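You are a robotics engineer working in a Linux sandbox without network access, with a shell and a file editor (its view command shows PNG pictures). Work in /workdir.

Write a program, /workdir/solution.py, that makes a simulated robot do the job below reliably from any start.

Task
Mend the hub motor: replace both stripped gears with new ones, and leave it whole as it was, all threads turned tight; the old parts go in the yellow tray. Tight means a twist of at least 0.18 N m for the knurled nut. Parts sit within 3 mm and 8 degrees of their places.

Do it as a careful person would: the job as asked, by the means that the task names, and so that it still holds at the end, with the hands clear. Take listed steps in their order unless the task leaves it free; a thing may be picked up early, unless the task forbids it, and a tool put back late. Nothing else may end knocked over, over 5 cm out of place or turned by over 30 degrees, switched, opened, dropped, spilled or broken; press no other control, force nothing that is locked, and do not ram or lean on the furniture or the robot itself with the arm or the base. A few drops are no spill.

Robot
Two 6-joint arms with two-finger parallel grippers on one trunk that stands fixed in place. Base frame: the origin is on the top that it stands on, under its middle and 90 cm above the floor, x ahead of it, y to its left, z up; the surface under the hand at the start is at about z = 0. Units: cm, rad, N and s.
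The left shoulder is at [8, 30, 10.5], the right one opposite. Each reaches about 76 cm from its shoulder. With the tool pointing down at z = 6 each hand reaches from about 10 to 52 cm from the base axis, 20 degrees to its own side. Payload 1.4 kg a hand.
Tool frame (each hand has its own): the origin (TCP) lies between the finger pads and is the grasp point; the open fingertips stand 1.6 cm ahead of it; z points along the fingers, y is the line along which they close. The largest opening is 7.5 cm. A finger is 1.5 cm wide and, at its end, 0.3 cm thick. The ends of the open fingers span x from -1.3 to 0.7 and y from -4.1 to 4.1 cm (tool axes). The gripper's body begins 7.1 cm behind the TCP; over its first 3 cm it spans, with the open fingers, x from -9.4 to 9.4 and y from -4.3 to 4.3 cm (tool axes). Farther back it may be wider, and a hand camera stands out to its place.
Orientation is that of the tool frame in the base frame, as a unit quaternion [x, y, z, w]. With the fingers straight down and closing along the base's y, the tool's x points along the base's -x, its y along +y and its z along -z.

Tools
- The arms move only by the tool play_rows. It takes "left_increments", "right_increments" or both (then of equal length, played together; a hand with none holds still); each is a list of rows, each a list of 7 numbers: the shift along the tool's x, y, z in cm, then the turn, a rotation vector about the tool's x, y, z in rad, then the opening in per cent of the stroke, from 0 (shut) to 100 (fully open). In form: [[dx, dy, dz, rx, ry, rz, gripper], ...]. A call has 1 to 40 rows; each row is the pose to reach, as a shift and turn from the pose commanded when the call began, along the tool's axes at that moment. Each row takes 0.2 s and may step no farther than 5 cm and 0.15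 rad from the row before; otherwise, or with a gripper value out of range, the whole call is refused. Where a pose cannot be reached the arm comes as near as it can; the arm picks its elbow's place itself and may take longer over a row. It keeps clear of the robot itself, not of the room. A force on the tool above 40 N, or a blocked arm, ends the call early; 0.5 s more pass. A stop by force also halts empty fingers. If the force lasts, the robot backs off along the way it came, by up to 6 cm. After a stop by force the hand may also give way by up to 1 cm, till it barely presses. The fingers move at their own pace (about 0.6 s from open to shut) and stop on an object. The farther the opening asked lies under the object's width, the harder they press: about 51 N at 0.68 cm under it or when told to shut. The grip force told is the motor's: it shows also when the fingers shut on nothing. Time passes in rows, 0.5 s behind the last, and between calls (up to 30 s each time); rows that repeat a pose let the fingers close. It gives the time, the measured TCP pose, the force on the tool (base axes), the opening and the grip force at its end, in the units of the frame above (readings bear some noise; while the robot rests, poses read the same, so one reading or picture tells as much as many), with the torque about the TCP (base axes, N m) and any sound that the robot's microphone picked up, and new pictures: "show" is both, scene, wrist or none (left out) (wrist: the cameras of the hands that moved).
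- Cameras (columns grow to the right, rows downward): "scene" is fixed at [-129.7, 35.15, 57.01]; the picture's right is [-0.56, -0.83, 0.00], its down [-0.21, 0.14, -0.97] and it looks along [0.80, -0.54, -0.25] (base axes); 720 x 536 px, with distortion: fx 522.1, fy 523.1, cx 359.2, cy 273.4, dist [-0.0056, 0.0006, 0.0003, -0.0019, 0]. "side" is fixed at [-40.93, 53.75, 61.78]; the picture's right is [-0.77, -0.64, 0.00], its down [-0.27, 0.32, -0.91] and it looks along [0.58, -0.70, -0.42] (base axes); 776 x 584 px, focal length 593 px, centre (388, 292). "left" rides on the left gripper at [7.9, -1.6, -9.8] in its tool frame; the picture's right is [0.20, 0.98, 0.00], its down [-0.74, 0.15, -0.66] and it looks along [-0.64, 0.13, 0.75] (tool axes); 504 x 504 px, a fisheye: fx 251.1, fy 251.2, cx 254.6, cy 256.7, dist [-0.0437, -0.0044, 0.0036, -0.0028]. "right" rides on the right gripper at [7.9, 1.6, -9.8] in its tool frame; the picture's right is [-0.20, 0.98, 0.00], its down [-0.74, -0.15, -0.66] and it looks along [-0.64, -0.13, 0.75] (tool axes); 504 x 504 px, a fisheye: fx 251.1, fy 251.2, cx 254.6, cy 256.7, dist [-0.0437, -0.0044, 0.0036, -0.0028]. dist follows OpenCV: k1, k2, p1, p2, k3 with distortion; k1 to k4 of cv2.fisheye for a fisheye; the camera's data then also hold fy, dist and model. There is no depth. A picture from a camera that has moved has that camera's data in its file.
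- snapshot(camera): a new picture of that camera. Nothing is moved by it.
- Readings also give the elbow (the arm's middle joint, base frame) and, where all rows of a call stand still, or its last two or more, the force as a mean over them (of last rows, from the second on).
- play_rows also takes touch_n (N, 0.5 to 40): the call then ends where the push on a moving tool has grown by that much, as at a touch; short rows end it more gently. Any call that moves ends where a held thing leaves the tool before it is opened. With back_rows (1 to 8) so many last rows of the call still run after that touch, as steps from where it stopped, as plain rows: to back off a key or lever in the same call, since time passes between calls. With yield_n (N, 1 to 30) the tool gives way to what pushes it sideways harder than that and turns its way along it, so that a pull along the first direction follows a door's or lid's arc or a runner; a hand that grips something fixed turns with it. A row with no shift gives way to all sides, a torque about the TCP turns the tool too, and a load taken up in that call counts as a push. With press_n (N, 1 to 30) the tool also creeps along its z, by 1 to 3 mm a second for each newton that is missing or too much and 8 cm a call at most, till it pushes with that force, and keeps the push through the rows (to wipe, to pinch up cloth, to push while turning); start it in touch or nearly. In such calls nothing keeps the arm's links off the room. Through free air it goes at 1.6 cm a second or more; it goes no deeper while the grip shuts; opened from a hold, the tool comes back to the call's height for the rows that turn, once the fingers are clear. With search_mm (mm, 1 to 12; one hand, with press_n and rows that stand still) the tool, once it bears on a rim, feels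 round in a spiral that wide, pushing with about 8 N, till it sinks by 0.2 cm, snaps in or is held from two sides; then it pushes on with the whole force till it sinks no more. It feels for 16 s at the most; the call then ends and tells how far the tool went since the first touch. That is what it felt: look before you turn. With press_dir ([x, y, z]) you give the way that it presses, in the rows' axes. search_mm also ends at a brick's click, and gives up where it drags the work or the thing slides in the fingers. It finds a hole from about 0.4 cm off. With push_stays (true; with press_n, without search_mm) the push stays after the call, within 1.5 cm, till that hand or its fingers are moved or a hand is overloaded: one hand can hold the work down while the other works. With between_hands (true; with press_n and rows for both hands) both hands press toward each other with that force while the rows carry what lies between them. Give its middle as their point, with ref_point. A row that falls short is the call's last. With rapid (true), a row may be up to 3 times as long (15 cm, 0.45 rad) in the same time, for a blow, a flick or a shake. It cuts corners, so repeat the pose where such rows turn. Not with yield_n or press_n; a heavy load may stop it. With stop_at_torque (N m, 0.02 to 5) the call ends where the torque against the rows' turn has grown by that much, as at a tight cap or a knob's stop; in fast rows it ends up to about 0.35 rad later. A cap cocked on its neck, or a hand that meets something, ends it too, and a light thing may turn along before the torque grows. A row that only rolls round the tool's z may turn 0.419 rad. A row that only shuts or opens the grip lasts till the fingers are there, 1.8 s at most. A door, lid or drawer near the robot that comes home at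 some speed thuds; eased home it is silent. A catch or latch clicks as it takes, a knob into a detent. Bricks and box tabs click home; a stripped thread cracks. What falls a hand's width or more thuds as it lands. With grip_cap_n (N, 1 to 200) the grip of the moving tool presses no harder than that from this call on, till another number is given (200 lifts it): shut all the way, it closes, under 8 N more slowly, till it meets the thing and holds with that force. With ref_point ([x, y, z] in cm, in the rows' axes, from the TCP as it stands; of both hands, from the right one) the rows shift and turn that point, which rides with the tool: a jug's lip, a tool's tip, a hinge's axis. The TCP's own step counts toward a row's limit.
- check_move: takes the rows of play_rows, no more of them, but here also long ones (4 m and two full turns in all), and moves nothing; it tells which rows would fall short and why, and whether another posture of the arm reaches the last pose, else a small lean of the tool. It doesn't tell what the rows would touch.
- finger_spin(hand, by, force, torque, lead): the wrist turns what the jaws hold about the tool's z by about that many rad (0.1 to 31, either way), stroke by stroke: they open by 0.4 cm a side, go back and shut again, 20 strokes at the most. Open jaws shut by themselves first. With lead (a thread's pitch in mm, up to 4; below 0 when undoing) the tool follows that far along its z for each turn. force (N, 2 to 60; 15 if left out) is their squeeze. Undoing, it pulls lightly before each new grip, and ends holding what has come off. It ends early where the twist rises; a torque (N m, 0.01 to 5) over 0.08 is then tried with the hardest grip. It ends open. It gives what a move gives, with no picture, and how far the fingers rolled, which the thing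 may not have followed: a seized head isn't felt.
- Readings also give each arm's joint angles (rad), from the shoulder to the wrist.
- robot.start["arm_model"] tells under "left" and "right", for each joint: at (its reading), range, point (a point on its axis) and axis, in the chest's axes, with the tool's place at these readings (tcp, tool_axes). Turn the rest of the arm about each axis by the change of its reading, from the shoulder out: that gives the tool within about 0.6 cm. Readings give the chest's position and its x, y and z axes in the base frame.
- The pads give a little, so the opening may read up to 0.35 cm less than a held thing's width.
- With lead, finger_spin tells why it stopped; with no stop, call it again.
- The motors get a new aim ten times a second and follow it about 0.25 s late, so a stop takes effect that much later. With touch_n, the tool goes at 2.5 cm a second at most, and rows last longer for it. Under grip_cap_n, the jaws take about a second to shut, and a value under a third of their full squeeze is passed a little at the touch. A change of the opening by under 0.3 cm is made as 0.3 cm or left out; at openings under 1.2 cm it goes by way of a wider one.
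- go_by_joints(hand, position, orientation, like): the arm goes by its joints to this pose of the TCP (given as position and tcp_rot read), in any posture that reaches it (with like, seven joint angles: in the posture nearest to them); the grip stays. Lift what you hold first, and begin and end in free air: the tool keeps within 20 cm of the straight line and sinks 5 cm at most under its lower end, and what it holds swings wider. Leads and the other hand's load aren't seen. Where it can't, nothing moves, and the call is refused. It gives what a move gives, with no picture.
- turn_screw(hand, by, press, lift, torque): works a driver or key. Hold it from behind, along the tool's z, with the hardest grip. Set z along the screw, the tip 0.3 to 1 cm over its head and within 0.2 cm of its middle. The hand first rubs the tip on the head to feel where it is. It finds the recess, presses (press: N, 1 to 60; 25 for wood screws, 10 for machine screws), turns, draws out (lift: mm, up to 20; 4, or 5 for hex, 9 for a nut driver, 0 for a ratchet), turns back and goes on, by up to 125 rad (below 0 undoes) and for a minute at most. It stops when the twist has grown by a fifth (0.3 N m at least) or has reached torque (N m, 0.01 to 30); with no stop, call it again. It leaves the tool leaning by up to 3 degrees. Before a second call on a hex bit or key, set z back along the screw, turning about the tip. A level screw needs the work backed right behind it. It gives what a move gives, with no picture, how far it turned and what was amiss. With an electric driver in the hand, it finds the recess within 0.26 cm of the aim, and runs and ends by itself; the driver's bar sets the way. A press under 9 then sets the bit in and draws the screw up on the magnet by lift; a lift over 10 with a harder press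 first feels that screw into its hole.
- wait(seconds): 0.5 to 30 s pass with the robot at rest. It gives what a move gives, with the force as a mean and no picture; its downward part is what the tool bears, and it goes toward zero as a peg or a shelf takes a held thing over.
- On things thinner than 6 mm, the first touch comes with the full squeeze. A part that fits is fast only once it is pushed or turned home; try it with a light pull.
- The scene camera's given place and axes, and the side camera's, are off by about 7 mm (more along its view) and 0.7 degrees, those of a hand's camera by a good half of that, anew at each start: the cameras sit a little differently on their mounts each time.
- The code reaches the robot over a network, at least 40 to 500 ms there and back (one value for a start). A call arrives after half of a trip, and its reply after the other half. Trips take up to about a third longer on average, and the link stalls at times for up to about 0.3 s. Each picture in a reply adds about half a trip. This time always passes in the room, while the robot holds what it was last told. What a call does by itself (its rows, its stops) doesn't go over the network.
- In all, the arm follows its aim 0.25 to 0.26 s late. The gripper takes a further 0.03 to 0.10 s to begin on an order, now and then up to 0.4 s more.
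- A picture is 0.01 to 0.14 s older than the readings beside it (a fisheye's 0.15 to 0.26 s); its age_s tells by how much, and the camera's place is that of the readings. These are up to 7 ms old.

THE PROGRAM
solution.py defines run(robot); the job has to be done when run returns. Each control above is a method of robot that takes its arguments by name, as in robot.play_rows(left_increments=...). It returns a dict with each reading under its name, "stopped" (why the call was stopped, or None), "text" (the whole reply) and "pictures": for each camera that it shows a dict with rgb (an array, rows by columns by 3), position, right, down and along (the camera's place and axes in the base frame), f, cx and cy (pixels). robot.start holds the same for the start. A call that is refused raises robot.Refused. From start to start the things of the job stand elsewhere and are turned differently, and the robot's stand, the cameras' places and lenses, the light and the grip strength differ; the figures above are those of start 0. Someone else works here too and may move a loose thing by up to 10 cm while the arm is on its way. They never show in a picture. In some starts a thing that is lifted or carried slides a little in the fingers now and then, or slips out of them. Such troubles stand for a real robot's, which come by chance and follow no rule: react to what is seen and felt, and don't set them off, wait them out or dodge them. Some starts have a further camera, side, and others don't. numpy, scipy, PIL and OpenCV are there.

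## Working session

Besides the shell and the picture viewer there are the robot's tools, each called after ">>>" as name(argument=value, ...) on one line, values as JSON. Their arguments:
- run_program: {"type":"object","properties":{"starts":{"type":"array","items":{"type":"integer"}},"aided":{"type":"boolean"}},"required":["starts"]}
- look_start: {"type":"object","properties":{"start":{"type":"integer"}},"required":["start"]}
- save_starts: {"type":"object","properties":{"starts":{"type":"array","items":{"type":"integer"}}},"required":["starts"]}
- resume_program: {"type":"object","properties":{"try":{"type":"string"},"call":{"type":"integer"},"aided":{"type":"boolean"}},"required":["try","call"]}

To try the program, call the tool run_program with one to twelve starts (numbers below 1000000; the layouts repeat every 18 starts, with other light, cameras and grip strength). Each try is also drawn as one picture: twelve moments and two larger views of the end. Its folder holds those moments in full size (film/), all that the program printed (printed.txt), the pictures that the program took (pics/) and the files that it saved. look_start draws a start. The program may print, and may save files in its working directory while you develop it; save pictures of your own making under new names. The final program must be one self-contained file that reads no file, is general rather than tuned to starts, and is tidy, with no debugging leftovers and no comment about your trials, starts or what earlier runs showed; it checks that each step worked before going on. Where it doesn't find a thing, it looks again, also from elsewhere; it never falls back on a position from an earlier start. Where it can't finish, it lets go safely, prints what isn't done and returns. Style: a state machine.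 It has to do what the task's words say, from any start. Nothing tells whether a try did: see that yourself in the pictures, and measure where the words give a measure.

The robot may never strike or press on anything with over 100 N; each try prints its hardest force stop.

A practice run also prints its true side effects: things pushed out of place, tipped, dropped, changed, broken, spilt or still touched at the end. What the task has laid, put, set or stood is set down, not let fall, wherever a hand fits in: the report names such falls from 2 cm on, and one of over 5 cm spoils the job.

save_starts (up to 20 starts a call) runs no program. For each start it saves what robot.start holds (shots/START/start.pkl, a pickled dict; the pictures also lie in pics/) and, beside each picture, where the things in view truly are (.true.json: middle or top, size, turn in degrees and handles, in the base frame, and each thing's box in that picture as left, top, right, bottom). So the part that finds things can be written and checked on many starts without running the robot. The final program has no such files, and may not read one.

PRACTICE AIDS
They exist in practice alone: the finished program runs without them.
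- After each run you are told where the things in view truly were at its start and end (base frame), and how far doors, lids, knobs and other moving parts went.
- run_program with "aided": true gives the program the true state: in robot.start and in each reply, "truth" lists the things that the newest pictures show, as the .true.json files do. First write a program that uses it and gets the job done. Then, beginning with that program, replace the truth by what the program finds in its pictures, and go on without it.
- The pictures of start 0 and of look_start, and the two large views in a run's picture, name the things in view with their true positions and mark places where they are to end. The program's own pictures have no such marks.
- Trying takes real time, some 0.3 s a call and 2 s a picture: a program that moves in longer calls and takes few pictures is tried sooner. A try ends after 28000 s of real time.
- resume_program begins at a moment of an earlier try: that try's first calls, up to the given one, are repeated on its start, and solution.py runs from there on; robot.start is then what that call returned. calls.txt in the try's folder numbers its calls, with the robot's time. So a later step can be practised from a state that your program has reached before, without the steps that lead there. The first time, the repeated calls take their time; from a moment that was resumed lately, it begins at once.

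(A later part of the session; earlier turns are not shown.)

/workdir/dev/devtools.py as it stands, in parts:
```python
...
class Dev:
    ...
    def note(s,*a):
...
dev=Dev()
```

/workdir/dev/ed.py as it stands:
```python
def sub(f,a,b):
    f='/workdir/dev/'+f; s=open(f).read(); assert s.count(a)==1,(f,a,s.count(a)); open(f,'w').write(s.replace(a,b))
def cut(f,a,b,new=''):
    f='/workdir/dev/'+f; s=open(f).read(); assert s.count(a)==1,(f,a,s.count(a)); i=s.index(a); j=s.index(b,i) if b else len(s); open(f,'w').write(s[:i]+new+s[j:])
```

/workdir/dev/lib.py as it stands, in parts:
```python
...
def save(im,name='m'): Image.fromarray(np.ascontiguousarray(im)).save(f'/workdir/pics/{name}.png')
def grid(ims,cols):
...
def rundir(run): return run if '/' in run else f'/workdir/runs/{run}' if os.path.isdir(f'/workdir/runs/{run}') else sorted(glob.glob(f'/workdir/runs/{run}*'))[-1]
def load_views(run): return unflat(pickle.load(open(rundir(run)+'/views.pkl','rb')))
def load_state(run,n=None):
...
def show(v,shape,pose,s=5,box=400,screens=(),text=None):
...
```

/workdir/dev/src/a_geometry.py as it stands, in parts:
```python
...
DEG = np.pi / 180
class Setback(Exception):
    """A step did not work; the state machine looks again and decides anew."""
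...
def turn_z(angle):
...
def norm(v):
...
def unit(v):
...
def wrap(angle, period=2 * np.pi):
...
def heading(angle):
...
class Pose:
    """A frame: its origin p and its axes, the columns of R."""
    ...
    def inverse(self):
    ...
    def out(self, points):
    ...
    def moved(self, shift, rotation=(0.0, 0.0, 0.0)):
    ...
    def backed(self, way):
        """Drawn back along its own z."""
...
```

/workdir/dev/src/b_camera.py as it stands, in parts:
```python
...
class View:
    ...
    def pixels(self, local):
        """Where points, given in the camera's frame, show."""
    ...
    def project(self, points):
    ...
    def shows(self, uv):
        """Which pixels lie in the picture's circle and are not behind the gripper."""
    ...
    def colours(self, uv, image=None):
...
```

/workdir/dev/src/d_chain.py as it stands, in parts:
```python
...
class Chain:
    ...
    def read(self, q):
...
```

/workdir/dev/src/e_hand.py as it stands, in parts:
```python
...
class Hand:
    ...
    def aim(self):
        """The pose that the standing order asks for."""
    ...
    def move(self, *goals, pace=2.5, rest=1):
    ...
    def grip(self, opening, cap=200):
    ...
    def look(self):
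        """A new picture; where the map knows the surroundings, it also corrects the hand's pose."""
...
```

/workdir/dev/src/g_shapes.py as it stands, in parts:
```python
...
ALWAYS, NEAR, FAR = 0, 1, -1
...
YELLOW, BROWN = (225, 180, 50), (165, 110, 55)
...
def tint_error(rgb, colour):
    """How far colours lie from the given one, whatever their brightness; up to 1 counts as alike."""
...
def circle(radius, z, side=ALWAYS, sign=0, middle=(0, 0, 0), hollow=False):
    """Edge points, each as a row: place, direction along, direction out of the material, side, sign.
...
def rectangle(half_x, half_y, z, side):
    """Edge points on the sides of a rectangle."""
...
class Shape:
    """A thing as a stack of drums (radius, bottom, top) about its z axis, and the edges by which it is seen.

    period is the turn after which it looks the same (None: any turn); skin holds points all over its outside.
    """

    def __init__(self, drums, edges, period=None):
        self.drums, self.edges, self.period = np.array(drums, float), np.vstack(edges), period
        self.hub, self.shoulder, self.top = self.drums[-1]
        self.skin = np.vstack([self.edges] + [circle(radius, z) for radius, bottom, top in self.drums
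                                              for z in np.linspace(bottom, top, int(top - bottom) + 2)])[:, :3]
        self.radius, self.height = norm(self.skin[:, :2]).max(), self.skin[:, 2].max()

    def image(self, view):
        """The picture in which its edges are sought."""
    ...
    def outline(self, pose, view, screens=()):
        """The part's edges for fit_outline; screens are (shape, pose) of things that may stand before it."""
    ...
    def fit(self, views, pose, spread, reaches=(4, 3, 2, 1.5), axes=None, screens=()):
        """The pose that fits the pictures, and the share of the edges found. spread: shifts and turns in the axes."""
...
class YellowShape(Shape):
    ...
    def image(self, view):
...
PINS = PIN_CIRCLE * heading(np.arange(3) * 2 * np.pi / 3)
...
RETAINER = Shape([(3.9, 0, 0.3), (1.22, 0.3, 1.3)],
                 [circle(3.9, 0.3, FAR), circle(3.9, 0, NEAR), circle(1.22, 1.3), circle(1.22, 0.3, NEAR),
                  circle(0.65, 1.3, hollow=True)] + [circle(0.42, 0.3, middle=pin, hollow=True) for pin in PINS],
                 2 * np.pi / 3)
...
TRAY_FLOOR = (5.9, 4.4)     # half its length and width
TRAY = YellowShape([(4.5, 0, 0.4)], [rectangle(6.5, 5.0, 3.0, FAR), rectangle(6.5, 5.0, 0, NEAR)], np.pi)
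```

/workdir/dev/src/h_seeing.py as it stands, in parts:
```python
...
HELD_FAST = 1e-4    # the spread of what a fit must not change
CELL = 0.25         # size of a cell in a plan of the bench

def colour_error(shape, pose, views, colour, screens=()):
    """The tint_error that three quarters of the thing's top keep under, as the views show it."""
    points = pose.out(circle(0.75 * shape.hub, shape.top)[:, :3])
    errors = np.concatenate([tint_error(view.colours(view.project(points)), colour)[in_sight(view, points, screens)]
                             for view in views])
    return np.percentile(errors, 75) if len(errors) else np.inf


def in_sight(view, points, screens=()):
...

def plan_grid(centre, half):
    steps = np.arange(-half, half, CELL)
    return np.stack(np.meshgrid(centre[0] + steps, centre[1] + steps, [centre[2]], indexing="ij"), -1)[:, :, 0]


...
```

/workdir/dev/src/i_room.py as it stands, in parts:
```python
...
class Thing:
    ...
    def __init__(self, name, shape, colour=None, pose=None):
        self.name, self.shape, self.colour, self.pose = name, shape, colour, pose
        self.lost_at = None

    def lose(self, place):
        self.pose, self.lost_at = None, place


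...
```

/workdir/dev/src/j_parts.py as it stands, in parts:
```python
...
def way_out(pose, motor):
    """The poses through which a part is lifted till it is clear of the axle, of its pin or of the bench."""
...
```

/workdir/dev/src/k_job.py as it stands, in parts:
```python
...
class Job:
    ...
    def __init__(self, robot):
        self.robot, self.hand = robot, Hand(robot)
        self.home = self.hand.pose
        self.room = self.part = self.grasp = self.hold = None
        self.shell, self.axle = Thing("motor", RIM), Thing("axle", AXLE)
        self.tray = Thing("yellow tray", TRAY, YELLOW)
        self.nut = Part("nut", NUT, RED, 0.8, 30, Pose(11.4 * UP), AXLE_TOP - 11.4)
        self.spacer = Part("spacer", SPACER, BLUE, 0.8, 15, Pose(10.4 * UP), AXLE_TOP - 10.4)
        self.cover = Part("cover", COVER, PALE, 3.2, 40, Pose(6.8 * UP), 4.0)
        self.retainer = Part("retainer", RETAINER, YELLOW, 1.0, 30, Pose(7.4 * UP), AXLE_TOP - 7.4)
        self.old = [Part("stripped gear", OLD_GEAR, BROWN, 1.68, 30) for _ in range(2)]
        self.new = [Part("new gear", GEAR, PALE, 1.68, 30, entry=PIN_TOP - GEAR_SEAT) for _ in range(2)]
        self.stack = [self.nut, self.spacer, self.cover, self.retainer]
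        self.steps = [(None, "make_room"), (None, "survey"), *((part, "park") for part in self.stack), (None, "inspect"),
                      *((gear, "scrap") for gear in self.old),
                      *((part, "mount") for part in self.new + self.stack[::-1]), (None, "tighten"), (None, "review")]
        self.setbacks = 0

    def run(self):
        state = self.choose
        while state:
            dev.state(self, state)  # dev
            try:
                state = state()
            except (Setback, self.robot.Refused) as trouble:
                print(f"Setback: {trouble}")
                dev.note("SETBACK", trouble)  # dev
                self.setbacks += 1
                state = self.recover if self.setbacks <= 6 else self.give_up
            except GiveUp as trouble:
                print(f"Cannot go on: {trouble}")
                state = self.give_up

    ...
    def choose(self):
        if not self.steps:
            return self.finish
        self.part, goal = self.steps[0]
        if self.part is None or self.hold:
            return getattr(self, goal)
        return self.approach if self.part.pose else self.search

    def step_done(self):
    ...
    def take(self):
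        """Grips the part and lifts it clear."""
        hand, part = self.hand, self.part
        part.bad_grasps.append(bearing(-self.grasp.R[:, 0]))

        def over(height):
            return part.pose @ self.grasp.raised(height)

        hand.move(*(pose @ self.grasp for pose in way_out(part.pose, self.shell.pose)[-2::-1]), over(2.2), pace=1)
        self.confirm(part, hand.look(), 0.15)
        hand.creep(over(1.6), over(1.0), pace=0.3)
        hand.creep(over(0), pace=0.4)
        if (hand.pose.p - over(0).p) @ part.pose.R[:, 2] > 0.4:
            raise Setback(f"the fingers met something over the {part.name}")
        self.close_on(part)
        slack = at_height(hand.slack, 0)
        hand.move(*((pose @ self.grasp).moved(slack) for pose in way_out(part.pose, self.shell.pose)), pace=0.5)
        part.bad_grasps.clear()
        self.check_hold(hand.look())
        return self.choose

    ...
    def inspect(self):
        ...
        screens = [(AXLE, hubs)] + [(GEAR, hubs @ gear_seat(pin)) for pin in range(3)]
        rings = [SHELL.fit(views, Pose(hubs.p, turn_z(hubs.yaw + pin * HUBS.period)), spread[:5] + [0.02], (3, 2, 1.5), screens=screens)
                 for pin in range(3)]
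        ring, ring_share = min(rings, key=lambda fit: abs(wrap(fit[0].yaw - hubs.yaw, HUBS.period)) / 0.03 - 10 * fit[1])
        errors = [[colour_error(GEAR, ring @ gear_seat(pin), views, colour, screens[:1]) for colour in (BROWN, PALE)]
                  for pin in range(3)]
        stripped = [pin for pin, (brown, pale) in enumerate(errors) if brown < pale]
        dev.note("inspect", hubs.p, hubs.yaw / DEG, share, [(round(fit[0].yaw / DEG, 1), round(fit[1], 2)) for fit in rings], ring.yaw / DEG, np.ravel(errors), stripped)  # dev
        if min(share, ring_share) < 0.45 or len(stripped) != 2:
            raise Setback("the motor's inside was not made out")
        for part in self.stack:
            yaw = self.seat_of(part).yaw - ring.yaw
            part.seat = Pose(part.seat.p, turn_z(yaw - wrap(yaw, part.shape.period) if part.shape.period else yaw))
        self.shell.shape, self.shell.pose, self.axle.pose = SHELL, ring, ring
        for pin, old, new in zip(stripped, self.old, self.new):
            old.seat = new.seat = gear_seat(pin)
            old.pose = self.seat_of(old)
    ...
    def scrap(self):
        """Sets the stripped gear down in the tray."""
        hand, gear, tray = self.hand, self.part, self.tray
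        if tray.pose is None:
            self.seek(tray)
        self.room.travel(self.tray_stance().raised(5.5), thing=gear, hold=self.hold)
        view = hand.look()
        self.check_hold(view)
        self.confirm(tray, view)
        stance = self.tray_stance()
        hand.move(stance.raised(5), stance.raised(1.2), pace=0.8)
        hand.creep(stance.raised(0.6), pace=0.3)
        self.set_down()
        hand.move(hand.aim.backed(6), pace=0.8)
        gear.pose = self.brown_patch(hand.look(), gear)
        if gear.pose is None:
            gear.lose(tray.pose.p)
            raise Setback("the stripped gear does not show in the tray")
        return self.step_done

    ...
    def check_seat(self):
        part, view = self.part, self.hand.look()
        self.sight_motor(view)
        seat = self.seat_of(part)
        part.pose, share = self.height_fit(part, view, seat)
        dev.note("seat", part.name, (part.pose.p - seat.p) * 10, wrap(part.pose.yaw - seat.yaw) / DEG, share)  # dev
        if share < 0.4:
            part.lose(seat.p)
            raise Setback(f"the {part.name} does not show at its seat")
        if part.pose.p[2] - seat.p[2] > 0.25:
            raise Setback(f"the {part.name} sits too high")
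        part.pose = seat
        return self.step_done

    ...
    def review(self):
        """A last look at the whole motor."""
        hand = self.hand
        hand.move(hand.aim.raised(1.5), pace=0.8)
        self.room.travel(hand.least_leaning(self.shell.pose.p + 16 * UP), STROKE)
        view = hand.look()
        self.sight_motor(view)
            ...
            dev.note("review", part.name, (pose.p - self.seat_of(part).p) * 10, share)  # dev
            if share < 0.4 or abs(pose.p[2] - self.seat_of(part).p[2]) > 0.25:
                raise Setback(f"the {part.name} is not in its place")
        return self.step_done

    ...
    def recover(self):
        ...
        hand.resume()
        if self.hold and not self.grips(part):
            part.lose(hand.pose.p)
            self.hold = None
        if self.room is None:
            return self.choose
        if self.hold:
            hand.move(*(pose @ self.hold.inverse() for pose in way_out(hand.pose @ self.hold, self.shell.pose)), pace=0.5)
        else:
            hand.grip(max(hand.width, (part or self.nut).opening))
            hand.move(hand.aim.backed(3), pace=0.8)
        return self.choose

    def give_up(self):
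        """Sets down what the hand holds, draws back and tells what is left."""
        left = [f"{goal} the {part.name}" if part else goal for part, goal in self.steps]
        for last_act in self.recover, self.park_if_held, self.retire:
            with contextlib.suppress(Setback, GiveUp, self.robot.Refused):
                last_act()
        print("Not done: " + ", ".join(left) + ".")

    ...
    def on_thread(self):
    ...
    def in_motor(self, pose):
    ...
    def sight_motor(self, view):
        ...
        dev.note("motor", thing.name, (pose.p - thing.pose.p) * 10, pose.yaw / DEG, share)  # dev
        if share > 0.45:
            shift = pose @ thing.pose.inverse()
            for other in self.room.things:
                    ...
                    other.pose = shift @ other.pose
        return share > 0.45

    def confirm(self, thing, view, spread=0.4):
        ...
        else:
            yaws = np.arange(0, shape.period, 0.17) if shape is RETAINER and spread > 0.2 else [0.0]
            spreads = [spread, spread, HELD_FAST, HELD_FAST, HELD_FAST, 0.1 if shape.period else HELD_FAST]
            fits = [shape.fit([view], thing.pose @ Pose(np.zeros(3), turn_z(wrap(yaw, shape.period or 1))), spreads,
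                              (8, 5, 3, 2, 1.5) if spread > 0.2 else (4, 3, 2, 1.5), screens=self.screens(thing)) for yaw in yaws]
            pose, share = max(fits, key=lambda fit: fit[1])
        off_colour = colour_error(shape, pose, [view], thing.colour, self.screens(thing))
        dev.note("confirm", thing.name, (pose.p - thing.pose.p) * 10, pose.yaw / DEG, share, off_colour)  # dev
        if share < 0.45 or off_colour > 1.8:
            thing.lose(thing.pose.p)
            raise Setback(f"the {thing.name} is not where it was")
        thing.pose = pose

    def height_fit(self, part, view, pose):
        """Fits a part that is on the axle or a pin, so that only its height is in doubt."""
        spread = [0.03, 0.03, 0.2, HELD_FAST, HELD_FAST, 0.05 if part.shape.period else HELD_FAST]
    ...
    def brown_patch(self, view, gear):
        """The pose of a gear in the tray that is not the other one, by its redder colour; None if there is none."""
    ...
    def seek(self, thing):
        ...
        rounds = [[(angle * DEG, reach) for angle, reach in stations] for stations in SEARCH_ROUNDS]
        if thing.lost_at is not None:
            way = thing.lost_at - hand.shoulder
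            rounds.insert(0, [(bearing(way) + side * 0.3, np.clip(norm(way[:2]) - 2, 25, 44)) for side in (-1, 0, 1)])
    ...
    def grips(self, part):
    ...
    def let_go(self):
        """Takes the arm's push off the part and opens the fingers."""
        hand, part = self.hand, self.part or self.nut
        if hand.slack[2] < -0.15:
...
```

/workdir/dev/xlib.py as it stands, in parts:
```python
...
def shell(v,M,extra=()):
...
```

```bash
cd /workdir/dev; sed -n 690,735p /workdir/runs/027_start4/dev.txt | sed -E 's/ +/ /g; s/\[ /[/g' | cut -c1-170; echo; n=$(grep -n "STATE mount spacer" /workdir/runs/027_start15/dev.txt | head -1 | cut -d: -f1); sed -n "$n,+32p" /workdir/runs/027_start15/dev.txt | sed -E 's/ +/ /g; s/\[ /[/g' | cut -c1-170
```

```text
[339 714s] STATE mount spacer mount
[339 714s] travel 0 5 0.059 [np.float64(3.5505104547307207), np.float64(1.1000000000202268)]
[340 722s] at [32.01 5.29 15.63] lag [1.27 -0.03 0.02] [-0.2 -0.1 -0.1] F [-4.6 4. -3.9] Tz -0.05 w 2.3 14.5 
[341 722s] look 49 [0.05 0.05 -0.08 -0.03 -0.05 -0.07]
[341 722s] view 86
[341 722s] hold spacer [-0.01 0. -0.09 -0.25 -1.38 -0. ] 0.811 pad [-0.16 0.04 0.6 ]
[342 723s] at [32.34 4.9 15.54] lag [5.02 -3.36 -0.89] [-0.6 -1.2 -0.2] F [-2.7 1.9 -3.7] Tz 0.0 w 2.3 14.8 
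[343 723s] look 46 [0.82 -0.02 -0.58 -0.16 -0.21 -0.11]
[343 723s] view 87
[343 723s] hold spacer [0.12 0.02 -0.14 -0.36 -0.22 -0. ] 0.838 pad [-0.15 0.03 0.58]
[343 723s] motor cover [-0.42 0.54 -0. ] -0.029 0.787
[344 726s] at [31.5 5.5 15.27] lag [1.98 -0.81 -1.43] [-0. -0.3 -0.1] F [-4.3 1.8 -3. ] Tz 0.05 w 2.3 14.9 
[345 728s] at [31.71 5.32 15.16] lag [0.61 -0.68 0.27] [-0.2 -0.5 -0.2] F [-2. 1.3 -2.8] Tz 0.0 w 2.3 14.3 
[346 730s] at [31.74 5.34 14.94] lag [-0.33 0.09 2.52] [-0. -0.3 -0.2] F [0. -0.4 1.7] Tz 0.01 w 2.3 14.3 
[346 730s] entry miss [-1.18 0.36 2.3 ] turn [0.04 0.34 0.29]
[347 732s] at [31.81 5.29 14.49] lag [-0.89 0.1 6.84] [-0.3 -0.4 -0.2] F [2.2 -2.5 6.8] Tz -0.02 w 2.3 14.3 
[347 732s] wiggle at 2.481
[348 738s] at [31.97 5.19 13.91] lag [1.04 -1.17 -1.84] [0.2 0.3 -0.4] F [6. -6.5 1.9] Tz -0.06 w 2.3 14.2 
[349 739s] at [31.96 5.21 13.7 ] lag [0.72 -0.81 -1.2 ] [0.2 0.1 -0.4] F [1.1 -1.4 1.2] Tz 0.0 w 2.3 15.2 
[350 742s] at [31.96 5.22 12.51] lag [0.75 -0.7 -1.96] [0.3 0.3 -0.2] F [1.8 -3.4 1.3] Tz -0.01 w 2.3 14.7 
[351 744s] at [31.98 5.19 12.04] lag [0.72 -1. 4.25] [-0.3 -0.4 -0.3] F [4.5 -3.6 6.7] Tz -0.04 w 2.3 14.5 
[352 744s] look 32 [-0.43 0.52 0.02 -0.04 -0.03 -0.08]
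[352 744s] view 88
[352 744s] hold spacer [0.06 -0.01 -0.25 -0.03 0.38 0. ] 0.8 pad [-0.14 0.04 0.56]
[352 744s] down 0.067
[353 745s] at [31.71 5.37 12.1 ] lag [-0.14 0.01 0.51] [-0.1 -0.1 -0.2] F [-2.1 2.4 -1.9] Tz -0.02 w 2.3 14.5 
[354 747s] at [31.75 5.33 12.11] lag [0.26 -0.36 0.64] [-0.1 -0.1 -0.2] F [-2.7 1.9 -0.9] Tz 0.0 w 3.51 0.1 
[355 749s] at [31.99 5.12 15.32] lag [2.81 -2.59 -2.66] [-0.5 -0.7 -0.2] F [-2. 0.9 -1.7] Tz 0.0 w 3.51 0.2 
[355 749s] STATE check_seat spacer mount
[356 749s] look 44 [1.06 -0.31 -0.46 -0.11 -0.1 0.01]
[356 749s] view 89
[356 749s] motor cover [0.07 -0.17 0. ] -0.029 0.817
[356 749s] seat spacer [-0.25 -0.14 1.6 ] 0.0 0.757
[356 749s] STATE step_done spacer mount
[356 749s] STATE choose spacer mount
[356 749s] CHECKPOINT 356 
[356 749s] STATE approach nut mount
[356 749s] grasp nut 2.764 lean 0.0 rolls 1.447 66.03
[356 749s] travel 18 0 0.998 [np.float64(1.5624803998022683), np.float64(3.6716154727107)]
[357 757s] at [32.29 33.97 6.59] lag [0.71 -0.21 1.55] [-0.1 0.1 -0.1] F [0.9 -0.7 0.9] Tz -0.01 w 4.1 0.0 
[358 757s] look 16 [-0.03 0.37 -0.38 0.06 0.01 0. ]
[358 757s] view 90
[358 757s] confirm nut [-0.31 0.43 0. ] 152.628 0.83 0.635
[358 757s] STATE take nut mount
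[359 759s] at [32.32 34.09 4.31] lag [1.59 0.1 1.49] [0.1 -0.3 -0.1] F [0.3 -0.4 0.3] Tz 0.0 w 4.1 0.0 
[360 759s] look 0 [0. 0. 0. 0. 0. 0.]

[338 678s] STATE mount spacer mount
[338 678s] travel 0 12 0.2 [np.float64(3.486216157381521), np.float64(1.099999999930007)]
[339 686s] at [31.48 5.62 14.94] lag [0.29 0.57 -0.64] [-0.2 -0.1 0.2] F [-3.2 2.5 -2.8] Tz 0.02 w 2.31 12.5 
[340 686s] look 65 [-0.21 -0.05 -0.1 -0.05 -0.02 0.01]
[340 686s] view 86
[340 686s] hold spacer [0.01 -0.1 0.05 -0.4 -3.07 -0. ] 0.703 pad [-0. 0.12 0.61]
[341 687s] at [31.93 5.4 14.88] lag [2.89 -2.28 -1.18] [-0.8 -0.5 -0.1] F [-2.1 1.8 -2.7] Tz 0.0 w 2.31 13.2 
[342 687s] look 57 [0.31 -0.36 -0.91 -0.16 -0.1 0.03]
[342 687s] view 87
[342 687s] hold spacer [-0.11 -0. 0.11 0.04 0.18 0. ] 0.622 pad [-0.01 0.13 0.62]
[342 687s] motor cover [-0.73 0.01 -0. ] 0.016 0.871
[343 689s] at [31.61 5.64 14.46] lag [3.65 -1.99 -3.5 ] [-0.5 -0.3 -0. ] F [-1.3 3.4 -2.2] Tz -0.06 w 2.31 13.4 
[344 690s] at [31.56 5.56 14.46] lag [4.63 -1.7 -2.98] [-0.6 -0.4 0.1] F [0.8 -2.8 0.9] Tz -0.03 w 2.31 12.7 
[345 692s] at [31.45 5.66 14.41] lag [3.56 -1.5 -0.01] [-0.5 -0.4 -0.3] F [-0.1 1.9 -1.3] Tz 0.02 w 2.31 13.6 
[345 692s] entry miss [-0.58 0.69 2.99] turn [0.55 0.43 0.1 ]
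[346 694s] at [31.22 5.85 13.86] lag [0.26 0.99 6.5 ] [-0.4 -0.3 -0. ] F [2.3 -3.3 4.6] Tz -0.01 w 2.31 13.4 
[346 694s] wiggle at 2.45
[347 700s] at [31.02 5.66 13.86] lag [-0.28 0.26 4.03] [-0.2 -0.6 -0.3] F [3.6 -3.6 3.8] Tz -0.05 w 2.31 13.1 
[348 702s] at [31.15 5.73 13.85] lag [-0.26 -0.22 6.36] [-0.3 -0.7 -0.4] F [1. -2.5 5. ] Tz -0.02 w 2.31 13.5 
[348 702s] SETBACK the spacer does not go down
[348 702s] STATE recover spacer mount
[349 703s] at [31.45 5.36 14.8 ] lag [3.33 -3.64 -2.3 ] [-0.7 -0.6 -0. ] F [-1.5 0.6 -1.9] Tz 0.01 w 2.31 12.6 
[349 703s] STATE choose spacer mount
[349 703s] CHECKPOINT 349 
[349 703s] STATE mount spacer mount
[349 703s] travel 0 0 0.183 [np.float64(1.1148421137869235), np.float64(1.0999999999845858)]
[350 704s] at [31.69 5.29 15. ] lag [1.83 -2.93 -0.05] [-0.9 -0.7 0.1] F [-1.3 1.4 -1.6] Tz 0.0 w 2.31 12.6 
[351 704s] look 62 [0.08 -0.46 -0.42 -0.2 -0.13 0.08]
[351 704s] view 88
[351 704s] hold spacer [-0.07 0.01 -0.02 -0.34 -1.28 -0. ] 0.703 pad [-0. 0.13 0.62]
[352 706s] at [31.85 5.17 15.02] lag [2.95 -4.28 0.1 ] [-1.1 -0.7 -0. ] F [-2. 1.4 -2.5] Tz -0.01 w 2.31 13.3 
[353 706s] look 64 [0.2 -0.7 -0.58 -0.21 -0.15 0.06]
[353 706s] view 89
```

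```bash
cd /workdir/dev; cat holds.py; grep -E "\] hold |SETBACK" /workdir/runs/027_start2/dev.txt | sed -E 's/ +/ /g; s/\[ /[/g' | cut -c1-130; python stats.py 027
```

```text
import sys,glob,re,numpy as np
for d in sorted((d for a in sys.argv[1:] for d in glob.glob(f'/workdir/runs/{a}*')),key=lambda d:int(d.split('start')[1])):
    out=[]
    for l in open(d+'/dev.txt'):
        m=re.match(r'\[(\d+) \d+s\] hold ([a-z ]+) \[([^\]]*)\] ([\d.]+) pad \[([^\]]*)\]',l)
        if m:
            x=np.array(m[3].split(),float)
            if np.abs(x[:3]).max()>1.3 or np.abs(x[3:]).max()>4 or float(m[4])<.3: out.append(f'   {m[1]} {m[2]} {x.round(1).tolist()} {m[4]} pad {m[5]}')
        if 'wiggle' in l: out.append('   '+l.strip())
    print(d.split('/')[-1]); print('\n'.join(out)) if out else None
[104 197s] hold nut [-0.02 -0.1 -0.02 -0.1 -0.54 0. ] 0.659 pad [0.03 -0.01 0.71]
[106 204s] hold nut [-0.17 0.35 0.04 0.3 -0.62 0. ] 0.683 pad [0.02 0.03 0.72]
[124 233s] hold spacer [0.9 -1.02 0.24 -0.34 0.65 -0. ] 0.658 pad [0.01 0.02 0.85]
[126 241s] hold spacer [0.08 0.18 -0.13 0.27 0.18 -0. ] 0.622 pad [-0.01 0.02 0.84]
[144 270s] hold cover [0.4 -0.04 -0.01 0.08 0.34 -0. ] 0.869 pad [0.04 -0.04 3.2 ]
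[146 278s] hold cover [-0.11 0.23 0.28 -0.33 -0.08 0. ] 0.879 pad [0.03 -0.04 3.22]
[165 310s] hold retainer [0.46 0.26 0.78 -0.69 -0.28 0.31] 0.562 pad [0.12 -0.07 1.11]
[167 319s] hold retainer [-0.12 -0.02 0. 0.66 0.44 0.44] 0.522 pad [0.09 -0.06 1.12]
[190 364s] hold stripped gear [0.6 0.32 0.03 0.6 -0.17 -0.11] 0.651 pad [0.02 0.03 1.53]
[193 380s] hold stripped gear [-0.24 0.28 -0.15 0.14 -0.75 -0.36] 0.619 pad [-0. -0. 1.52]
[213 416s] hold stripped gear [-0.13 0.25 -0. 0.61 -0.59 -0.94] 0.795 pad [-0.03 0. 1.55]
[215 424s] hold stripped gear [-0.56 -0.33 -0.08 0.43 -1.96 2. ] 0.585 pad [-0.03 -0.02 1.54]
[215 424s] SETBACK the yellow tray is not where it was
[224 445s] hold stripped gear [0.54 0.23 -0. -0.32 1.33 -1.42] 0.65 pad [-0.05 -0.01 1.54]
[243 480s] hold new gear [-0.43 0.36 -0.33 -0.33 -1.96 0.36] 0.791 pad [-0.03 0.02 1.49]
[245 485s] hold new gear [0. 0.19 0.01 -0.43 -0.07 -0.5 ] 0.659 pad [-0.03 0.01 1.5 ]
[247 487s] hold new gear [0.19 0.06 0.04 -0.64 0.62 -0.44] 0.769 pad [-0.02 0.02 1.5 ]
[254 498s] hold new gear [-0.67 -0.27 -0.11 -0.22 -0.72 0.6 ] 0.867 pad [-0.05 0.07 1.49]
[268 521s] hold new gear [-0.17 -0.76 -0.25 0.71 -2.75 1.97] 0.667 pad [-0.03 -0.03 1.62]
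[270 525s] hold new gear [0.62 0.29 -0. -0.05 1.48 -1.71] 0.81 pad [-0.05 0. 1.62]
[272 527s] hold new gear [-0.23 -0.07 0.01 0.08 -0.59 -0.02] 0.714 pad [-0.05 -0. 1.62]
[279 538s] hold new gear [0.08 0.49 0.08 0.34 0.38 -0.64] 0.55 pad [-0.04 0.05 1.63]
[293 562s] hold retainer [0.28 0.49 -0.44 -0.2 -0.14 0.96] 0.62 pad [0.03 -0.04 0.92]
[295 570s] hold retainer [0.38 0.03 -0.46 -0.25 0.14 -1.62] 0.631 pad [0.04 -0.08 0.88]
[297 571s] hold retainer [-0.09 -0.06 -0.15 -0.17 -0.3 -0.02] 0.595 pad [0.05 -0.07 0.86]
[307 588s] hold retainer [0.16 -0.09 -0.36 0.16 -0.62 0.52] 0.621 pad [0.07 -0.09 0.83]
[320 612s] SETBACK the arm stopped short (stopped in row 11 (left hand): the held thing left the tool; the commanded pose is now t
[339 643s] hold cover [-0.9 -0.55 0.28 0.09 -0.15 -0. ] 0.82 pad [0.03 -0. 3.18]
[340 647s] SETBACK the arm stopped short (stopped in row 6 (left hand): the held thing left the tool; the commanded pose is now th
[359 680s] hold cover [-0.24 0.26 0.77 0.1 -0.12 -0. ] 0.782 pad [0.03 0. 3.28]
[362 691s] hold cover [0.13 -0.08 -0.21 -0. 0.05 0. ] 0.653 pad [0.04 0.01 3.26]
[364 693s] hold cover [-0.05 0.09 0.14 -0.01 -0.06 0. ] 0.772 pad [0.04 0. 3.27]
[373 707s] hold cover [-0.1 -0.02 -0.09 -0.07 -0.18 0. ] 0.759 pad [0.04 0.01 3.26]
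[387 731s] hold spacer [-0.09 -0.12 -0.04 0.02 0.08 -0. ] 0.641 pad [-0.01 0.01 0.73]
[389 739s] hold spacer [-0.05 -0.43 0.07 0.36 -1.85 0. ] 0.615 pad [0.02 -0.02 0.74]
[391 740s] hold spacer [-0.24 0.15 0.14 -0.24 0.26 -0. ] 0.667 pad [0.01 0.01 0.75]
[398 750s] hold spacer [0.16 0. -0.04 0.04 1.05 0. ] 0.643 pad [0.01 0.01 0.75]
[412 774s] hold nut [0.31 0.14 -0.12 0.11 -0.78 -0. ] 0.595 pad [0.07 -0.01 0.75]
[414 780s] hold nut [0.34 -0.08 -0.02 -0.1 0.79 0. ] 0.585 pad [0.09 0.01 0.75]
[416 782s] hold nut [0.11 -0.11 -0.28 -0.91 0.8 0. ] 0.634 pad [0.08 0.03 0.72]
[422 789s] hold nut [0.01 0.05 -0.2 -0.91 -0.17 0. ] 0.61 pad [0.08 0.04 0.7 ]
                           1     2     4     5     7     9    10    12    13    15    16    17
confirm cover          74/78 57/70 74/80 60/70 68/71 73/76 76/81  0/77 70/76 66/70 58/62 62/72
confirm new gear        0/80 68/74 77/81 70/73 80/83       75/83 70/81 81/85 75/83 68/76 64/77
confirm nut            81/83 66/70 76/79 72/74  0/73 70/70 74/76 74/76 72/76 70/79 63/63 66/72
confirm retainer       55/66 56/67 53/71 50/64 53/67 47/65 50/66 47/63 52/72 46/65 42/56 51/64
confirm spacer         56/70 55/57 57/64 49/56 54/64 63/67 54/67 60/72 59/66 58/61 46/52 54/64
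confirm yellow tray    74/77 36/65 60/60 47/66 54/64 42/54 69/72 46/48 47/50 74/75 65/66 53/61
hold cover             79/82 65/78 83/89 80/82 78/85 80/84 84/88 76/85 84/88 76/83 75/79 79/86
hold new gear          58/71 55/74 60/68 58/68 61/71        0/72 60/68  0/74 63/71 54/71 58/68
hold nut               69/76 58/62 63/75 40/60 60/66 61/62 66/72 58/64 66/73 39/56 51/58 52/64
hold retainer          50/65 52/61 50/64 49/59 60/62 62/65 55/66 59/64 61/70 56/61 54/63 55/62
hold spacer            62/69 62/64 62/81 45/56  0/57 62/66 57/69 62/66 62/77 61/66 42/57 56/60
hold stripped gear     54/66 58/65 58/64 57/64 62/64 63/66 54/65 59/68 65/71 57/71 56/65 50/64
inspect                53/53 56/56 54/54 46/46 55/55 48/48 56/56 61/61 52/52 55/55 44/45 54/54
look/100                0/22  0/34  0/28  7/38  0/40  0/45  0/27  0/36  0/29  0/39  0/56  0/35
motor cover            70/77 70/77 75/82 71/78 73/81 73/76 73/82 78/82 69/81 66/77 70/76 74/80
motor motor            39/66 50/64 53/68 42/58 42/63 45/55 52/69 50/67 55/68 46/62 39/50 50/61
nut                    55/74 54/68 52/75 44/62 50/68 61/70 51/77 52/69 59/76 53/71 46/61 48/67
review cover           86/86 85/85 92/92 85/85 86/86       94/94 82/82 92/92 86/86 89/89 81/81
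review nut             76/76 70/70 81/81 70/70 71/71       83/83 76/76 83/83 71/71 60/60 77/77
seat cover             79/79 84/84 87/87 82/82 81/81       86/86 82/82 85/85 78/78 67/67 81/81
seat new gear          66/73 68/70 68/69 67/68 60/65       71/71 69/73 68/68 65/71 56/58 66/70
seat retainer          68/68 64/64 65/65 54/54 68/68       67/67 60/60 63/63 62/62 54/54 55/55
seat spacer            64/64 77/77 76/76 62/62 62/62       64/64 64/64 65/65 59/59 64/64 72/72
~colour cover           0.33  0.24  0.15  0.48  0.25  0.17  0.23  0.27  0.23  0.28  0.17  0.11
~colour new             0.51  0.20  0.34  0.22  0.19        0.38  0.32  0.15  0.20  0.16  0.33
~colour nut             0.95  0.87  0.92  1.02  1.80  1.04  1.17  1.30  1.06  0.98  0.80  1.06
~colour retainer        0.91  0.82  0.80  0.63  0.67  0.88  0.80  0.86  0.68  0.61  0.89  0.62
~colour spacer          0.95  0.97  0.74  0.96  0.93  1.03  0.87  1.03  0.90  1.07  0.74  1.03
~colour yellow          0.70  0.75  0.69  0.82  0.56  0.62  0.70  0.64  0.47  1.09  0.84  0.93
```

```bash
cd /workdir/dev; python holds.py 027 | cut -c1-130; grep -E "\] hold " /workdir/runs/027_start10/dev.txt | grep -B1 -A1 " 0.0 pad" | sed -E 's/ +/ /g' | cut -c1-120
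```

```text
027_start1
   [383 722s] wiggle at 0.262
027_start2
027_start4
   [347 732s] wiggle at 2.481
027_start5
   324 cover [0.6, -0.3, 2.2, 0.3, -0.7, -0.0] 0.824 pad  0.07 -0.05  3.31
027_start7
   [261 542s] wiggle at 0.684
   344 spacer [-0.0, 0.3, -0.1, -0.3, 0.2, 0.0] 0.0 pad -0.03  0.01  0.59
027_start9
027_start10
   240 new gear [-0.4, -0.2, -0.1, -0.2, -0.4, 0.4] 0.0 pad 0.04 0.03 1.46
027_start12
   350 spacer [1.4, 0.0, 0.4, -0.4, -0.1, 0.0] 0.641 pad  0.1  -0.06  0.71
027_start13
   247 new gear [-0.1, -0.0, -0.0, -0.0, 1.0, -0.3] 0.0 pad 0.   0.03 1.58
   [271 546s] wiggle at 0.696
027_start15
   [346 694s] wiggle at 2.45
   [357 713s] wiggle at 2.438
027_start16
   322 stripped gear [0.8, -2.0, 0.3, -0.0, -0.1, 5.3] 0.689 pad 0.07 0.06 1.71
   [503 1345s] wiggle at 0.326
027_start17
[233 507s] hold new gear [ 0.11 -0.28 -0.17 0.39 0.11 0.37] 0.718 pad [ 0.06 -0.01 1.47]
[240 519s] hold new gear [-0.45 -0.2 -0.07 -0.23 -0.36 0.39] 0.0 pad [0.04 0.03 1.46]
[254 545s] hold new gear [-0.71 0.54 -0.26 -0.19 -1.41 0.32] 0.683 pad [ 0.04 -0.01 1.53]
```

```bash
cd /workdir/dev; cp -r src src_027; cat > p.py <<'EOF'
from ed import *
J='src/k_job.py'
# state bookkeeping
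sub(J,'''        self.setbacks = 0

    def run(self):''','''        self.setbacks = self.all_setbacks = 0

    def run(self):''')
sub(J,'''                self.setbacks += 1
                state = self.recover if self.setbacks <= 6 else self.give_up
''','''                self.setbacks += 1
                self.all_setbacks += 1
                state = self.recover if self.setbacks <= 8 and self.all_setbacks <= 30 else self.give_up
''')
sub(J,'''        self.part, goal = self.steps[0]
        if self.part is None or self.hold:
            return getattr(self, goal)
''','''        part, goal = self.steps[0]
        self.part = part or self.nut
        if part is None or self.hold:
            return getattr(self, goal)
''')
sub(J,"hand, part = self.hand, self.part or self.nut","hand, part = self.hand, self.part")
cut(J,'''        if self.hold and not self.grips(part):
            part.lose(hand.pose.p)''','''    def give_up(self):''','''        if self.room is None:
            return self.choose
        if self.hold and not self.grips(part):
            part.pose, self.hold = hand.pose @ self.hold, None
            part.lose()
        if not self.hold or part is self.nut and self.on_thread():
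            self.hold = None
            hand.grip(max(hand.width, part.opening))
        if self.hold and self.in_motor(hand.pose @ self.hold):
            hand.move(*(pose @ self.hold.inverse() for pose in way_out(hand.pose @ self.hold, self.shell.pose)), pace=0.5)
        elif hand.pose.p[2] < self.room.bench + 16:
            with contextlib.suppress(Setback):
                hand.move(hand.aim.backed(3), pace=0.8)
        return self.choose

''')
# losing things keeps the last pose
sub('src/i_room.py','''        self.lost_at = None

    def lose(self, place):
        self.pose, self.lost_at = None, place
''','''        self.last_pose = None

    def lose(self):
        self.pose, self.last_pose = None, self.pose

    def turned_as_before(self, pose):
        """Of the poses that look like this one, that which is turned least from the last known."""
        if self.last_pose is None:
            return pose
        back = (pose.inverse() @ self.last_pose).yaw
        return pose @ Pose(np.zeros(3), turn_z(back - wrap(back, self.shape.period) if self.shape.period else back))
''')
sub(J,'''        gear.pose = self.brown_patch(hand.look(), gear)
        if gear.pose is None:
            gear.lose(tray.pose.p)
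            raise Setback("the stripped gear does not show in the tray")
''','''        place = self.brown_patch(hand.look(), gear)
        if place is None:
            gear.lose()
            raise Setback("the stripped gear does not show in the tray")
        gear.pose = place
''')
sub(J,'''        part.pose, share = self.height_fit(part, view, seat)
''','''        part.pose, share = self.height_fit(part, view, seat)
''')
sub(J,'''        if share < 0.4:
            part.lose(seat.p)''','''        if share < SEEN:
            part.lose()''')
sub(J,'''        if thing.lost_at is not None:
            way = thing.lost_at - hand.shoulder''','''        if thing.last_pose:
            way = thing.last_pose.p - hand.shoulder''')
sub(J,"if min(share, ring_share) < 0.45 or","if min(share, ring_share) < SEEN or")
sub(J,"if share < 0.4 or abs(pose.p[2]","if share < SEEN or abs(pose.p[2]")
sub(J,'''        if share > 0.45:
            shift = pose''','''        if share > SEEN:
            shift = pose''')
sub(J,"        return share > 0.45\n","        return share > SEEN\n")
cut(J,'''            yaws = np.arange(0, shape.period, 0.17) if shape is RETAINER''','''    def height_fit''','''            spreads = [spread, spread, HELD_FAST, HELD_FAST, HELD_FAST, 0.1 if shape.period else HELD_FAST]
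            pose, share = shape.fit([view], thing.pose, spreads, (8, 5, 3, 2, 1.5) if spread > 0.2 else (4, 3, 2, 1.5),
                                    screens=self.screens(thing))
            if shape is RETAINER and spread > 0.2:
                pose, share = shape.fit([view], turned_to_holes(pose, [view], self.screens(thing)), spreads, screens=self.screens(thing))
        off_colour = colour_error(shape, pose, [view], thing.colour, self.screens(thing))
        dev.note("confirm", thing.name, (pose.p - thing.pose.p) * 10, pose.yaw / DEG, share, off_colour)  # dev
        if share < (0.2 if shape is TRAY else SEEN) + min(0.15, 0.5 * norm(pose.p - thing.pose.p)) or off_colour > 1.8:
            thing.lose()
            raise Setback(f"the {thing.name} is not where it was")
        thing.pose = pose

''')
sub('src/h_seeing.py','''CELL = 0.25 ''','''SEEN = 0.33         # the least share of a thing's outline that shows where the thing is expected
CELL = 0.25 ''')
sub('src/h_seeing.py','''    points = pose.out(circle(0.75 * shape.hub, shape.top)[:, :3])
''','''    points = pose.out(shape.spots)
''')
sub('src/h_seeing.py','''def plan_grid(''','''def turned_to_holes(pose, views, screens):
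    """The retainer's pose, turned about its axis till its holes lie on spots that are not yellow."""
    def unlikeness(pose):
        points = pose.out(np.vstack([circle(0.12, 0.15, middle=pin)[:, :3] for pin in PINS]))
        return sum((np.minimum(tint_error(view.colours(view.project(points)), YELLOW), 2) - 1) @ in_sight(view, points, screens)
                   for view in views)

    return max((pose @ Pose(np.zeros(3), turn_z(yaw)) for yaw in np.arange(-60, 60, 2) * DEG), key=unlikeness)


def plan_grid(''')
sub('src/g_shapes.py','''    period is the turn after which it looks the same (None: any turn); skin holds points all over its outside.
    """

    def __init__(self, drums, edges, period=None):''','''    period is the turn after which it looks the same (None: any turn); spots are where its colour shows;
    skin holds points all over its outside.
    """

    def __init__(self, drums, edges, period=None, spots=None):''')
sub('src/g_shapes.py','''        self.skin = np.vstack([self.edges]''','''        self.spots = (circle(0.75 * self.hub, self.top) if spots is None else spots)[:, :3]
        self.skin = np.vstack([self.edges]''')
sub('src/g_shapes.py','''rectangle(6.5, 5.0, 0, NEAR)], np.pi)''','''rectangle(6.5, 5.0, 0, NEAR)], np.pi,
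                   rectangle(6.25, 4.75, 3.0, ALWAYS))''')
EOF
python p.py; cat > t.py <<'EOF'
from lib import *
import re
# retainer yaw by holes, at all confirm views; tray colour
for s in (1,2,4,5,7,9,10,12,13,15,16,17):
    run=f'027_start{s}'; V=load_views(run); L=open(rundir(run)+'/dev.txt').read().splitlines()
    states=sorted(int(f.split('_')[-1][:-4]) for f in glob.glob(rundir(run)+'/state_*.pkl')); out=[]
    for l in L:
        m=re.match(r'\[(\d+) \d+s\] confirm (retainer|yellow tray) \[([^\]]*)\] (\S+) (\S+)',l)
        if not m: continue
        n=int(m[1]); v=[v for v in V if v.call==n][0]; job=load_state(run,max(k for k in states if k<=n))
        if m[2]=='retainer':
            if job.retainer.pose is None: continue
            P=job.retainer.pose; sc=job.screens(job.retainer)
            p,sh=RETAINER.fit([v],P,[.4,.4,1e-4,1e-4,1e-4,.1],(8,5,3,2,1.5),screens=sc)
            if norm(v.project(P.p)-v.centre)>200 or sh<.3: continue
            p1=turned_to_holes(p,[v],sc); p2,sh2=RETAINER.fit([v],p1,[.4,.4,1e-4,1e-4,1e-4,.1],screens=sc)
            out.append(f'R{n}:{wrap(p1.yaw/DEG-float(m[4]),120):.0f}/{wrap(p2.yaw/DEG-float(m[4]),120):.0f}({sh2:.2f})')
        elif job.tray.pose is not None:
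            P=job.tray.pose
            p,sh=TRAY.fit([v],P,[.4,.4,1e-4,1e-4,1e-4,.1],(8,5,3,2,1.5),screens=job.screens(job.tray))
            out.append(f'T:{sh:.2f},{norm(p.p-P.p):.1f},c{colour_error(TRAY,p,[v],YELLOW):.1f}|'+','.join(f'{colour_error(TRAY,q,[v],YELLOW):.1f}/{s2:.2f}/{norm(q.p-P.p-d):.1f}' for d in ([3,0,0],[0,5,0]) for q,s2 in [TRAY.fit([v],P.moved(np.array(d)),[.4,.4,1e-4,1e-4,1e-4,.1],(8,5,3,2,1.5))]))
    print(s,*out)
EOF
python t.py
```

```text
1 R159:1/-0(0.63) R161:0/-0(0.57) R178:-0/-0(0.67) T:0.64,0.1,c0.8|1.1/0.39/0.1,1.4/0.43/0.7 T:0.74,0.1,c0.9|1.5/0.36/0.2,1.0/0.45/0.2 R286:-0/-1(0.76) R288:-2/-0(0.74)
2 R157:1/0(0.67) R159:0/0(0.59) R176:0/0(0.63) T:0.54,0.2,c0.9|1.3/0.31/0.3,1.8/0.47/0.6 T:0.36,0.3,c1.3|1.6/0.00/0.2,1.0/0.00/0.3 R285:0/-0(0.68) R287:-2/-0(0.63)
4 R159:1/-0(0.65) R161:-2/-0(0.54) R178:0/0(0.64) T:0.52,0.1,c0.9|1.1/0.29/0.5,1.5/0.42/0.8 T:0.59,0.3,c1.0|1.5/0.00/0.2,1.0/0.00/0.2 R276:-0/-0(0.76) R278:-0/-0(0.72)
5 R167:-1/-3(0.57) R169:-0/-0(0.47) R185:0/0(0.68) T:0.74,0.1,c0.9|1.4/0.30/0.1,1.6/0.64/0.7 T:0.47,0.2,c1.2|1.6/0.00/0.1,1.4/0.41/0.8 R286:0/0(0.58) R288:-0/-0(0.63)
7 R156:-1/-0(0.64) R158:1/0(0.52) R174:-0/-0(0.64) T:0.65,0.5,c0.9|1.3/0.38/0.4,1.7/0.00/0.7 T:0.54,0.2,c1.3|1.6/0.00/1.0,1.4/0.00/0.1 R270:0/0(0.69) R272:-2/-0(0.72)
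9 R159:2/1(0.64) R161:1/0(0.50) R178:1/0(0.57) T:0.52,0.4,c1.0|1.3/0.25/0.2,1.8/0.33/0.8 T:0.42,0.1,c0.9|1.6/0.00/0.7,1.1/0.00/0.1
10 R158:-0/0(0.67) R160:-0/-0(0.48) R177:0/-0(0.61) T:0.61,0.1,c1.0|1.1/0.33/0.1,1.7/0.44/0.6 T:0.74,0.2,c0.7|1.5/0.00/0.4,1.0/0.54/0.2 R271:-0/0(0.72) R273:-1/-0(0.67)
12 R158:-1/-1(0.65) R160:-0/0(0.42) R176:-0/-0(0.60) T:0.45,0.3,c1.0|1.2/0.28/0.5,1.8/0.44/0.5 T:0.46,0.2,c0.8|1.5/0.00/0.1,0.7/0.00/0.3 R274:-0/0(0.62) R276:2/0(0.61)
13 R158:-1/-1(0.59) R160:1/0(0.47) R177:-0/-0(0.70) T:0.41,0.3,c1.1|1.3/0.00/0.6,1.8/0.40/0.8 T:0.52,0.2,c1.3|1.6/0.00/0.3,1.4/0.56/0.7 R280:0/-0(0.73) R282:-2/0(0.77)
15 R158:1/-0(0.65) R160:0/1(0.55) R177:0/0(0.70) T:0.67,0.0,c0.9|1.3/0.43/0.0,1.6/0.33/0.9 T:0.74,0.1,c0.8|1.6/0.00/0.1,1.2/0.54/0.1 R275:-0/0(0.68) R277:-0/0(0.57)
16 R157:-52/-54(0.45) R159:-54/-54(0.52) R259:-0/-0(0.57) R261:-2/-1(0.47) R278:0/-0(0.61) T:0.59,0.1,c1.0|1.3/0.29/0.3,1.5/0.30/0.7 T:0.67,0.1,c1.1|1.6/0.00/0.2,1.1/0.50/0.2 R407:0/0(0.49) R409:-1/-1(0.65)
17 R159:0/-0(0.69) R161:0/-0(0.55) R178:0/0(0.67) T:0.62,0.4,c1.0|1.3/0.33/0.1,1.8/0.00/0.7 T:0.53,0.3,c1.3|1.5/0.33/0.3,1.1/0.00/0.3 R278:0/0(0.63) R280:-2/-0(0.65)
```

```bash
cd /workdir/dev; cat > t.py <<'EOF'
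from lib import *
import re
ims=[]
def border(pose,v,screens=(),d=4):
    p,al,ou,ok,_=TRAY.outline(pose,v,screens); uv=v.pixels(p)
    t=unit(v.pixels(p+.01*al)-uv); n=t[:,::-1]*[1,-1]; n*=np.where(((v.pixels(p+.01*ou)-uv)*n).sum(1)<0,-1,1)[:,None]
    ok=ok&v.shows(uv+d*n)&v.shows(uv-d*n); im=TRAY.image(v)
    a,b=v.colours(uv-d*n,im),v.colours(uv+d*n,im)
    return ((a-b)>30)[ok].mean() if ok.any() else 0,ok.sum()
for s in (1,2,4,5,7,9,10,12,13,15,16,17):
    run=f'027_start{s}'; V=load_views(run); L=open(rundir(run)+'/dev.txt').read().splitlines()
    states=sorted(int(f.split('_')[-1][:-4]) for f in glob.glob(rundir(run)+'/state_*.pkl')); out=[]
    for l in L:
        m=re.match(r'\[(\d+) \d+s\] confirm (yellow tray) \[([^\]]*)\] (\S+) (\S+)',l)
        if not m: continue
        n=int(m[1]); v=[v for v in V if v.call==n][0]; job=load_state(run,max(k for k in states if k<=n))
        if job.tray.pose is None: continue
        P=job.tray.pose
        p,sh=TRAY.fit([v],P,[.4,.4,1e-4,1e-4,1e-4,.1],(8,5,3,2,1.5),screens=job.screens(job.tray))
        if s in (2,9,13): ims.append(show(v,TRAY,p,2,480,text=f'{s} {sh:.2f}'))
        fs=[]
        for a in range(8):
            for r in 2,4:
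                q,s2=TRAY.fit([v],p.moved(r*heading(a*np.pi/4)),[.4,.4,1e-4,1e-4,1e-4,.1],(8,5,3,2,1.5))
                if norm(q.p-p.p)>1: fs.append(border(q,v)[0])
        out.append(f'T:{sh:.2f} b{border(p,v)[0]:.2f}/{border(p,v)[1]} false {np.sort(fs)[-3:].round(2)}')
    print(s,*out)
save(grid(ims,3))
EOF
python t.py
```

```text
1 T:0.64 b0.63/35 false [0.32 0.51 0.52] T:0.74 b0.78/32 false [0.38 0.4  0.68]
2 T:0.54 b0.59/39 false [0.31 0.46 0.63] T:0.36 b0.91/35 false [0.48 0.53 0.68]
4 T:0.52 b0.80/44 false [0.5  0.58 0.67] T:0.59 b0.89/36 false [0.48 0.48 0.68]
5 T:0.74 b0.86/37 false [0.41 0.59 0.63] T:0.47 b1.00/34 false [0.5  0.59 0.76]
7 T:0.65 b0.66/47 false [0.45 0.47 0.58] T:0.54 b0.84/38 false [0.46 0.46 0.69]
9 T:0.52 b0.81/47 false [0.54 0.56 0.58] T:0.42 b0.88/42 false [0.51 0.56 0.77]
10 T:0.61 b0.85/40 false [0.46 0.47 0.52] T:0.74 b0.97/35 false [0.44 0.51 0.77]
12 T:0.45 b0.79/43 false [0.56 0.62 0.63] T:0.46 b0.74/35 false [0.48 0.5  0.7 ]
13 T:0.41 b0.90/41 false [0.5  0.53 0.61] T:0.52 b1.00/48 false [0.58 0.59 0.69]
15 T:0.67 b0.90/42 false [0.47 0.59 0.67] T:0.74 b1.00/35 false [0.48 0.54 0.77]
16 T:0.59 b0.89/44 false [0.58 0.6  0.68] T:0.67 b1.00/35 false [0.48 0.56 0.75]
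17 T:0.62 b0.63/46 false [0.42 0.61 0.65] T:0.53 b0.92/36 false [0.46 0.48 0.72]
```

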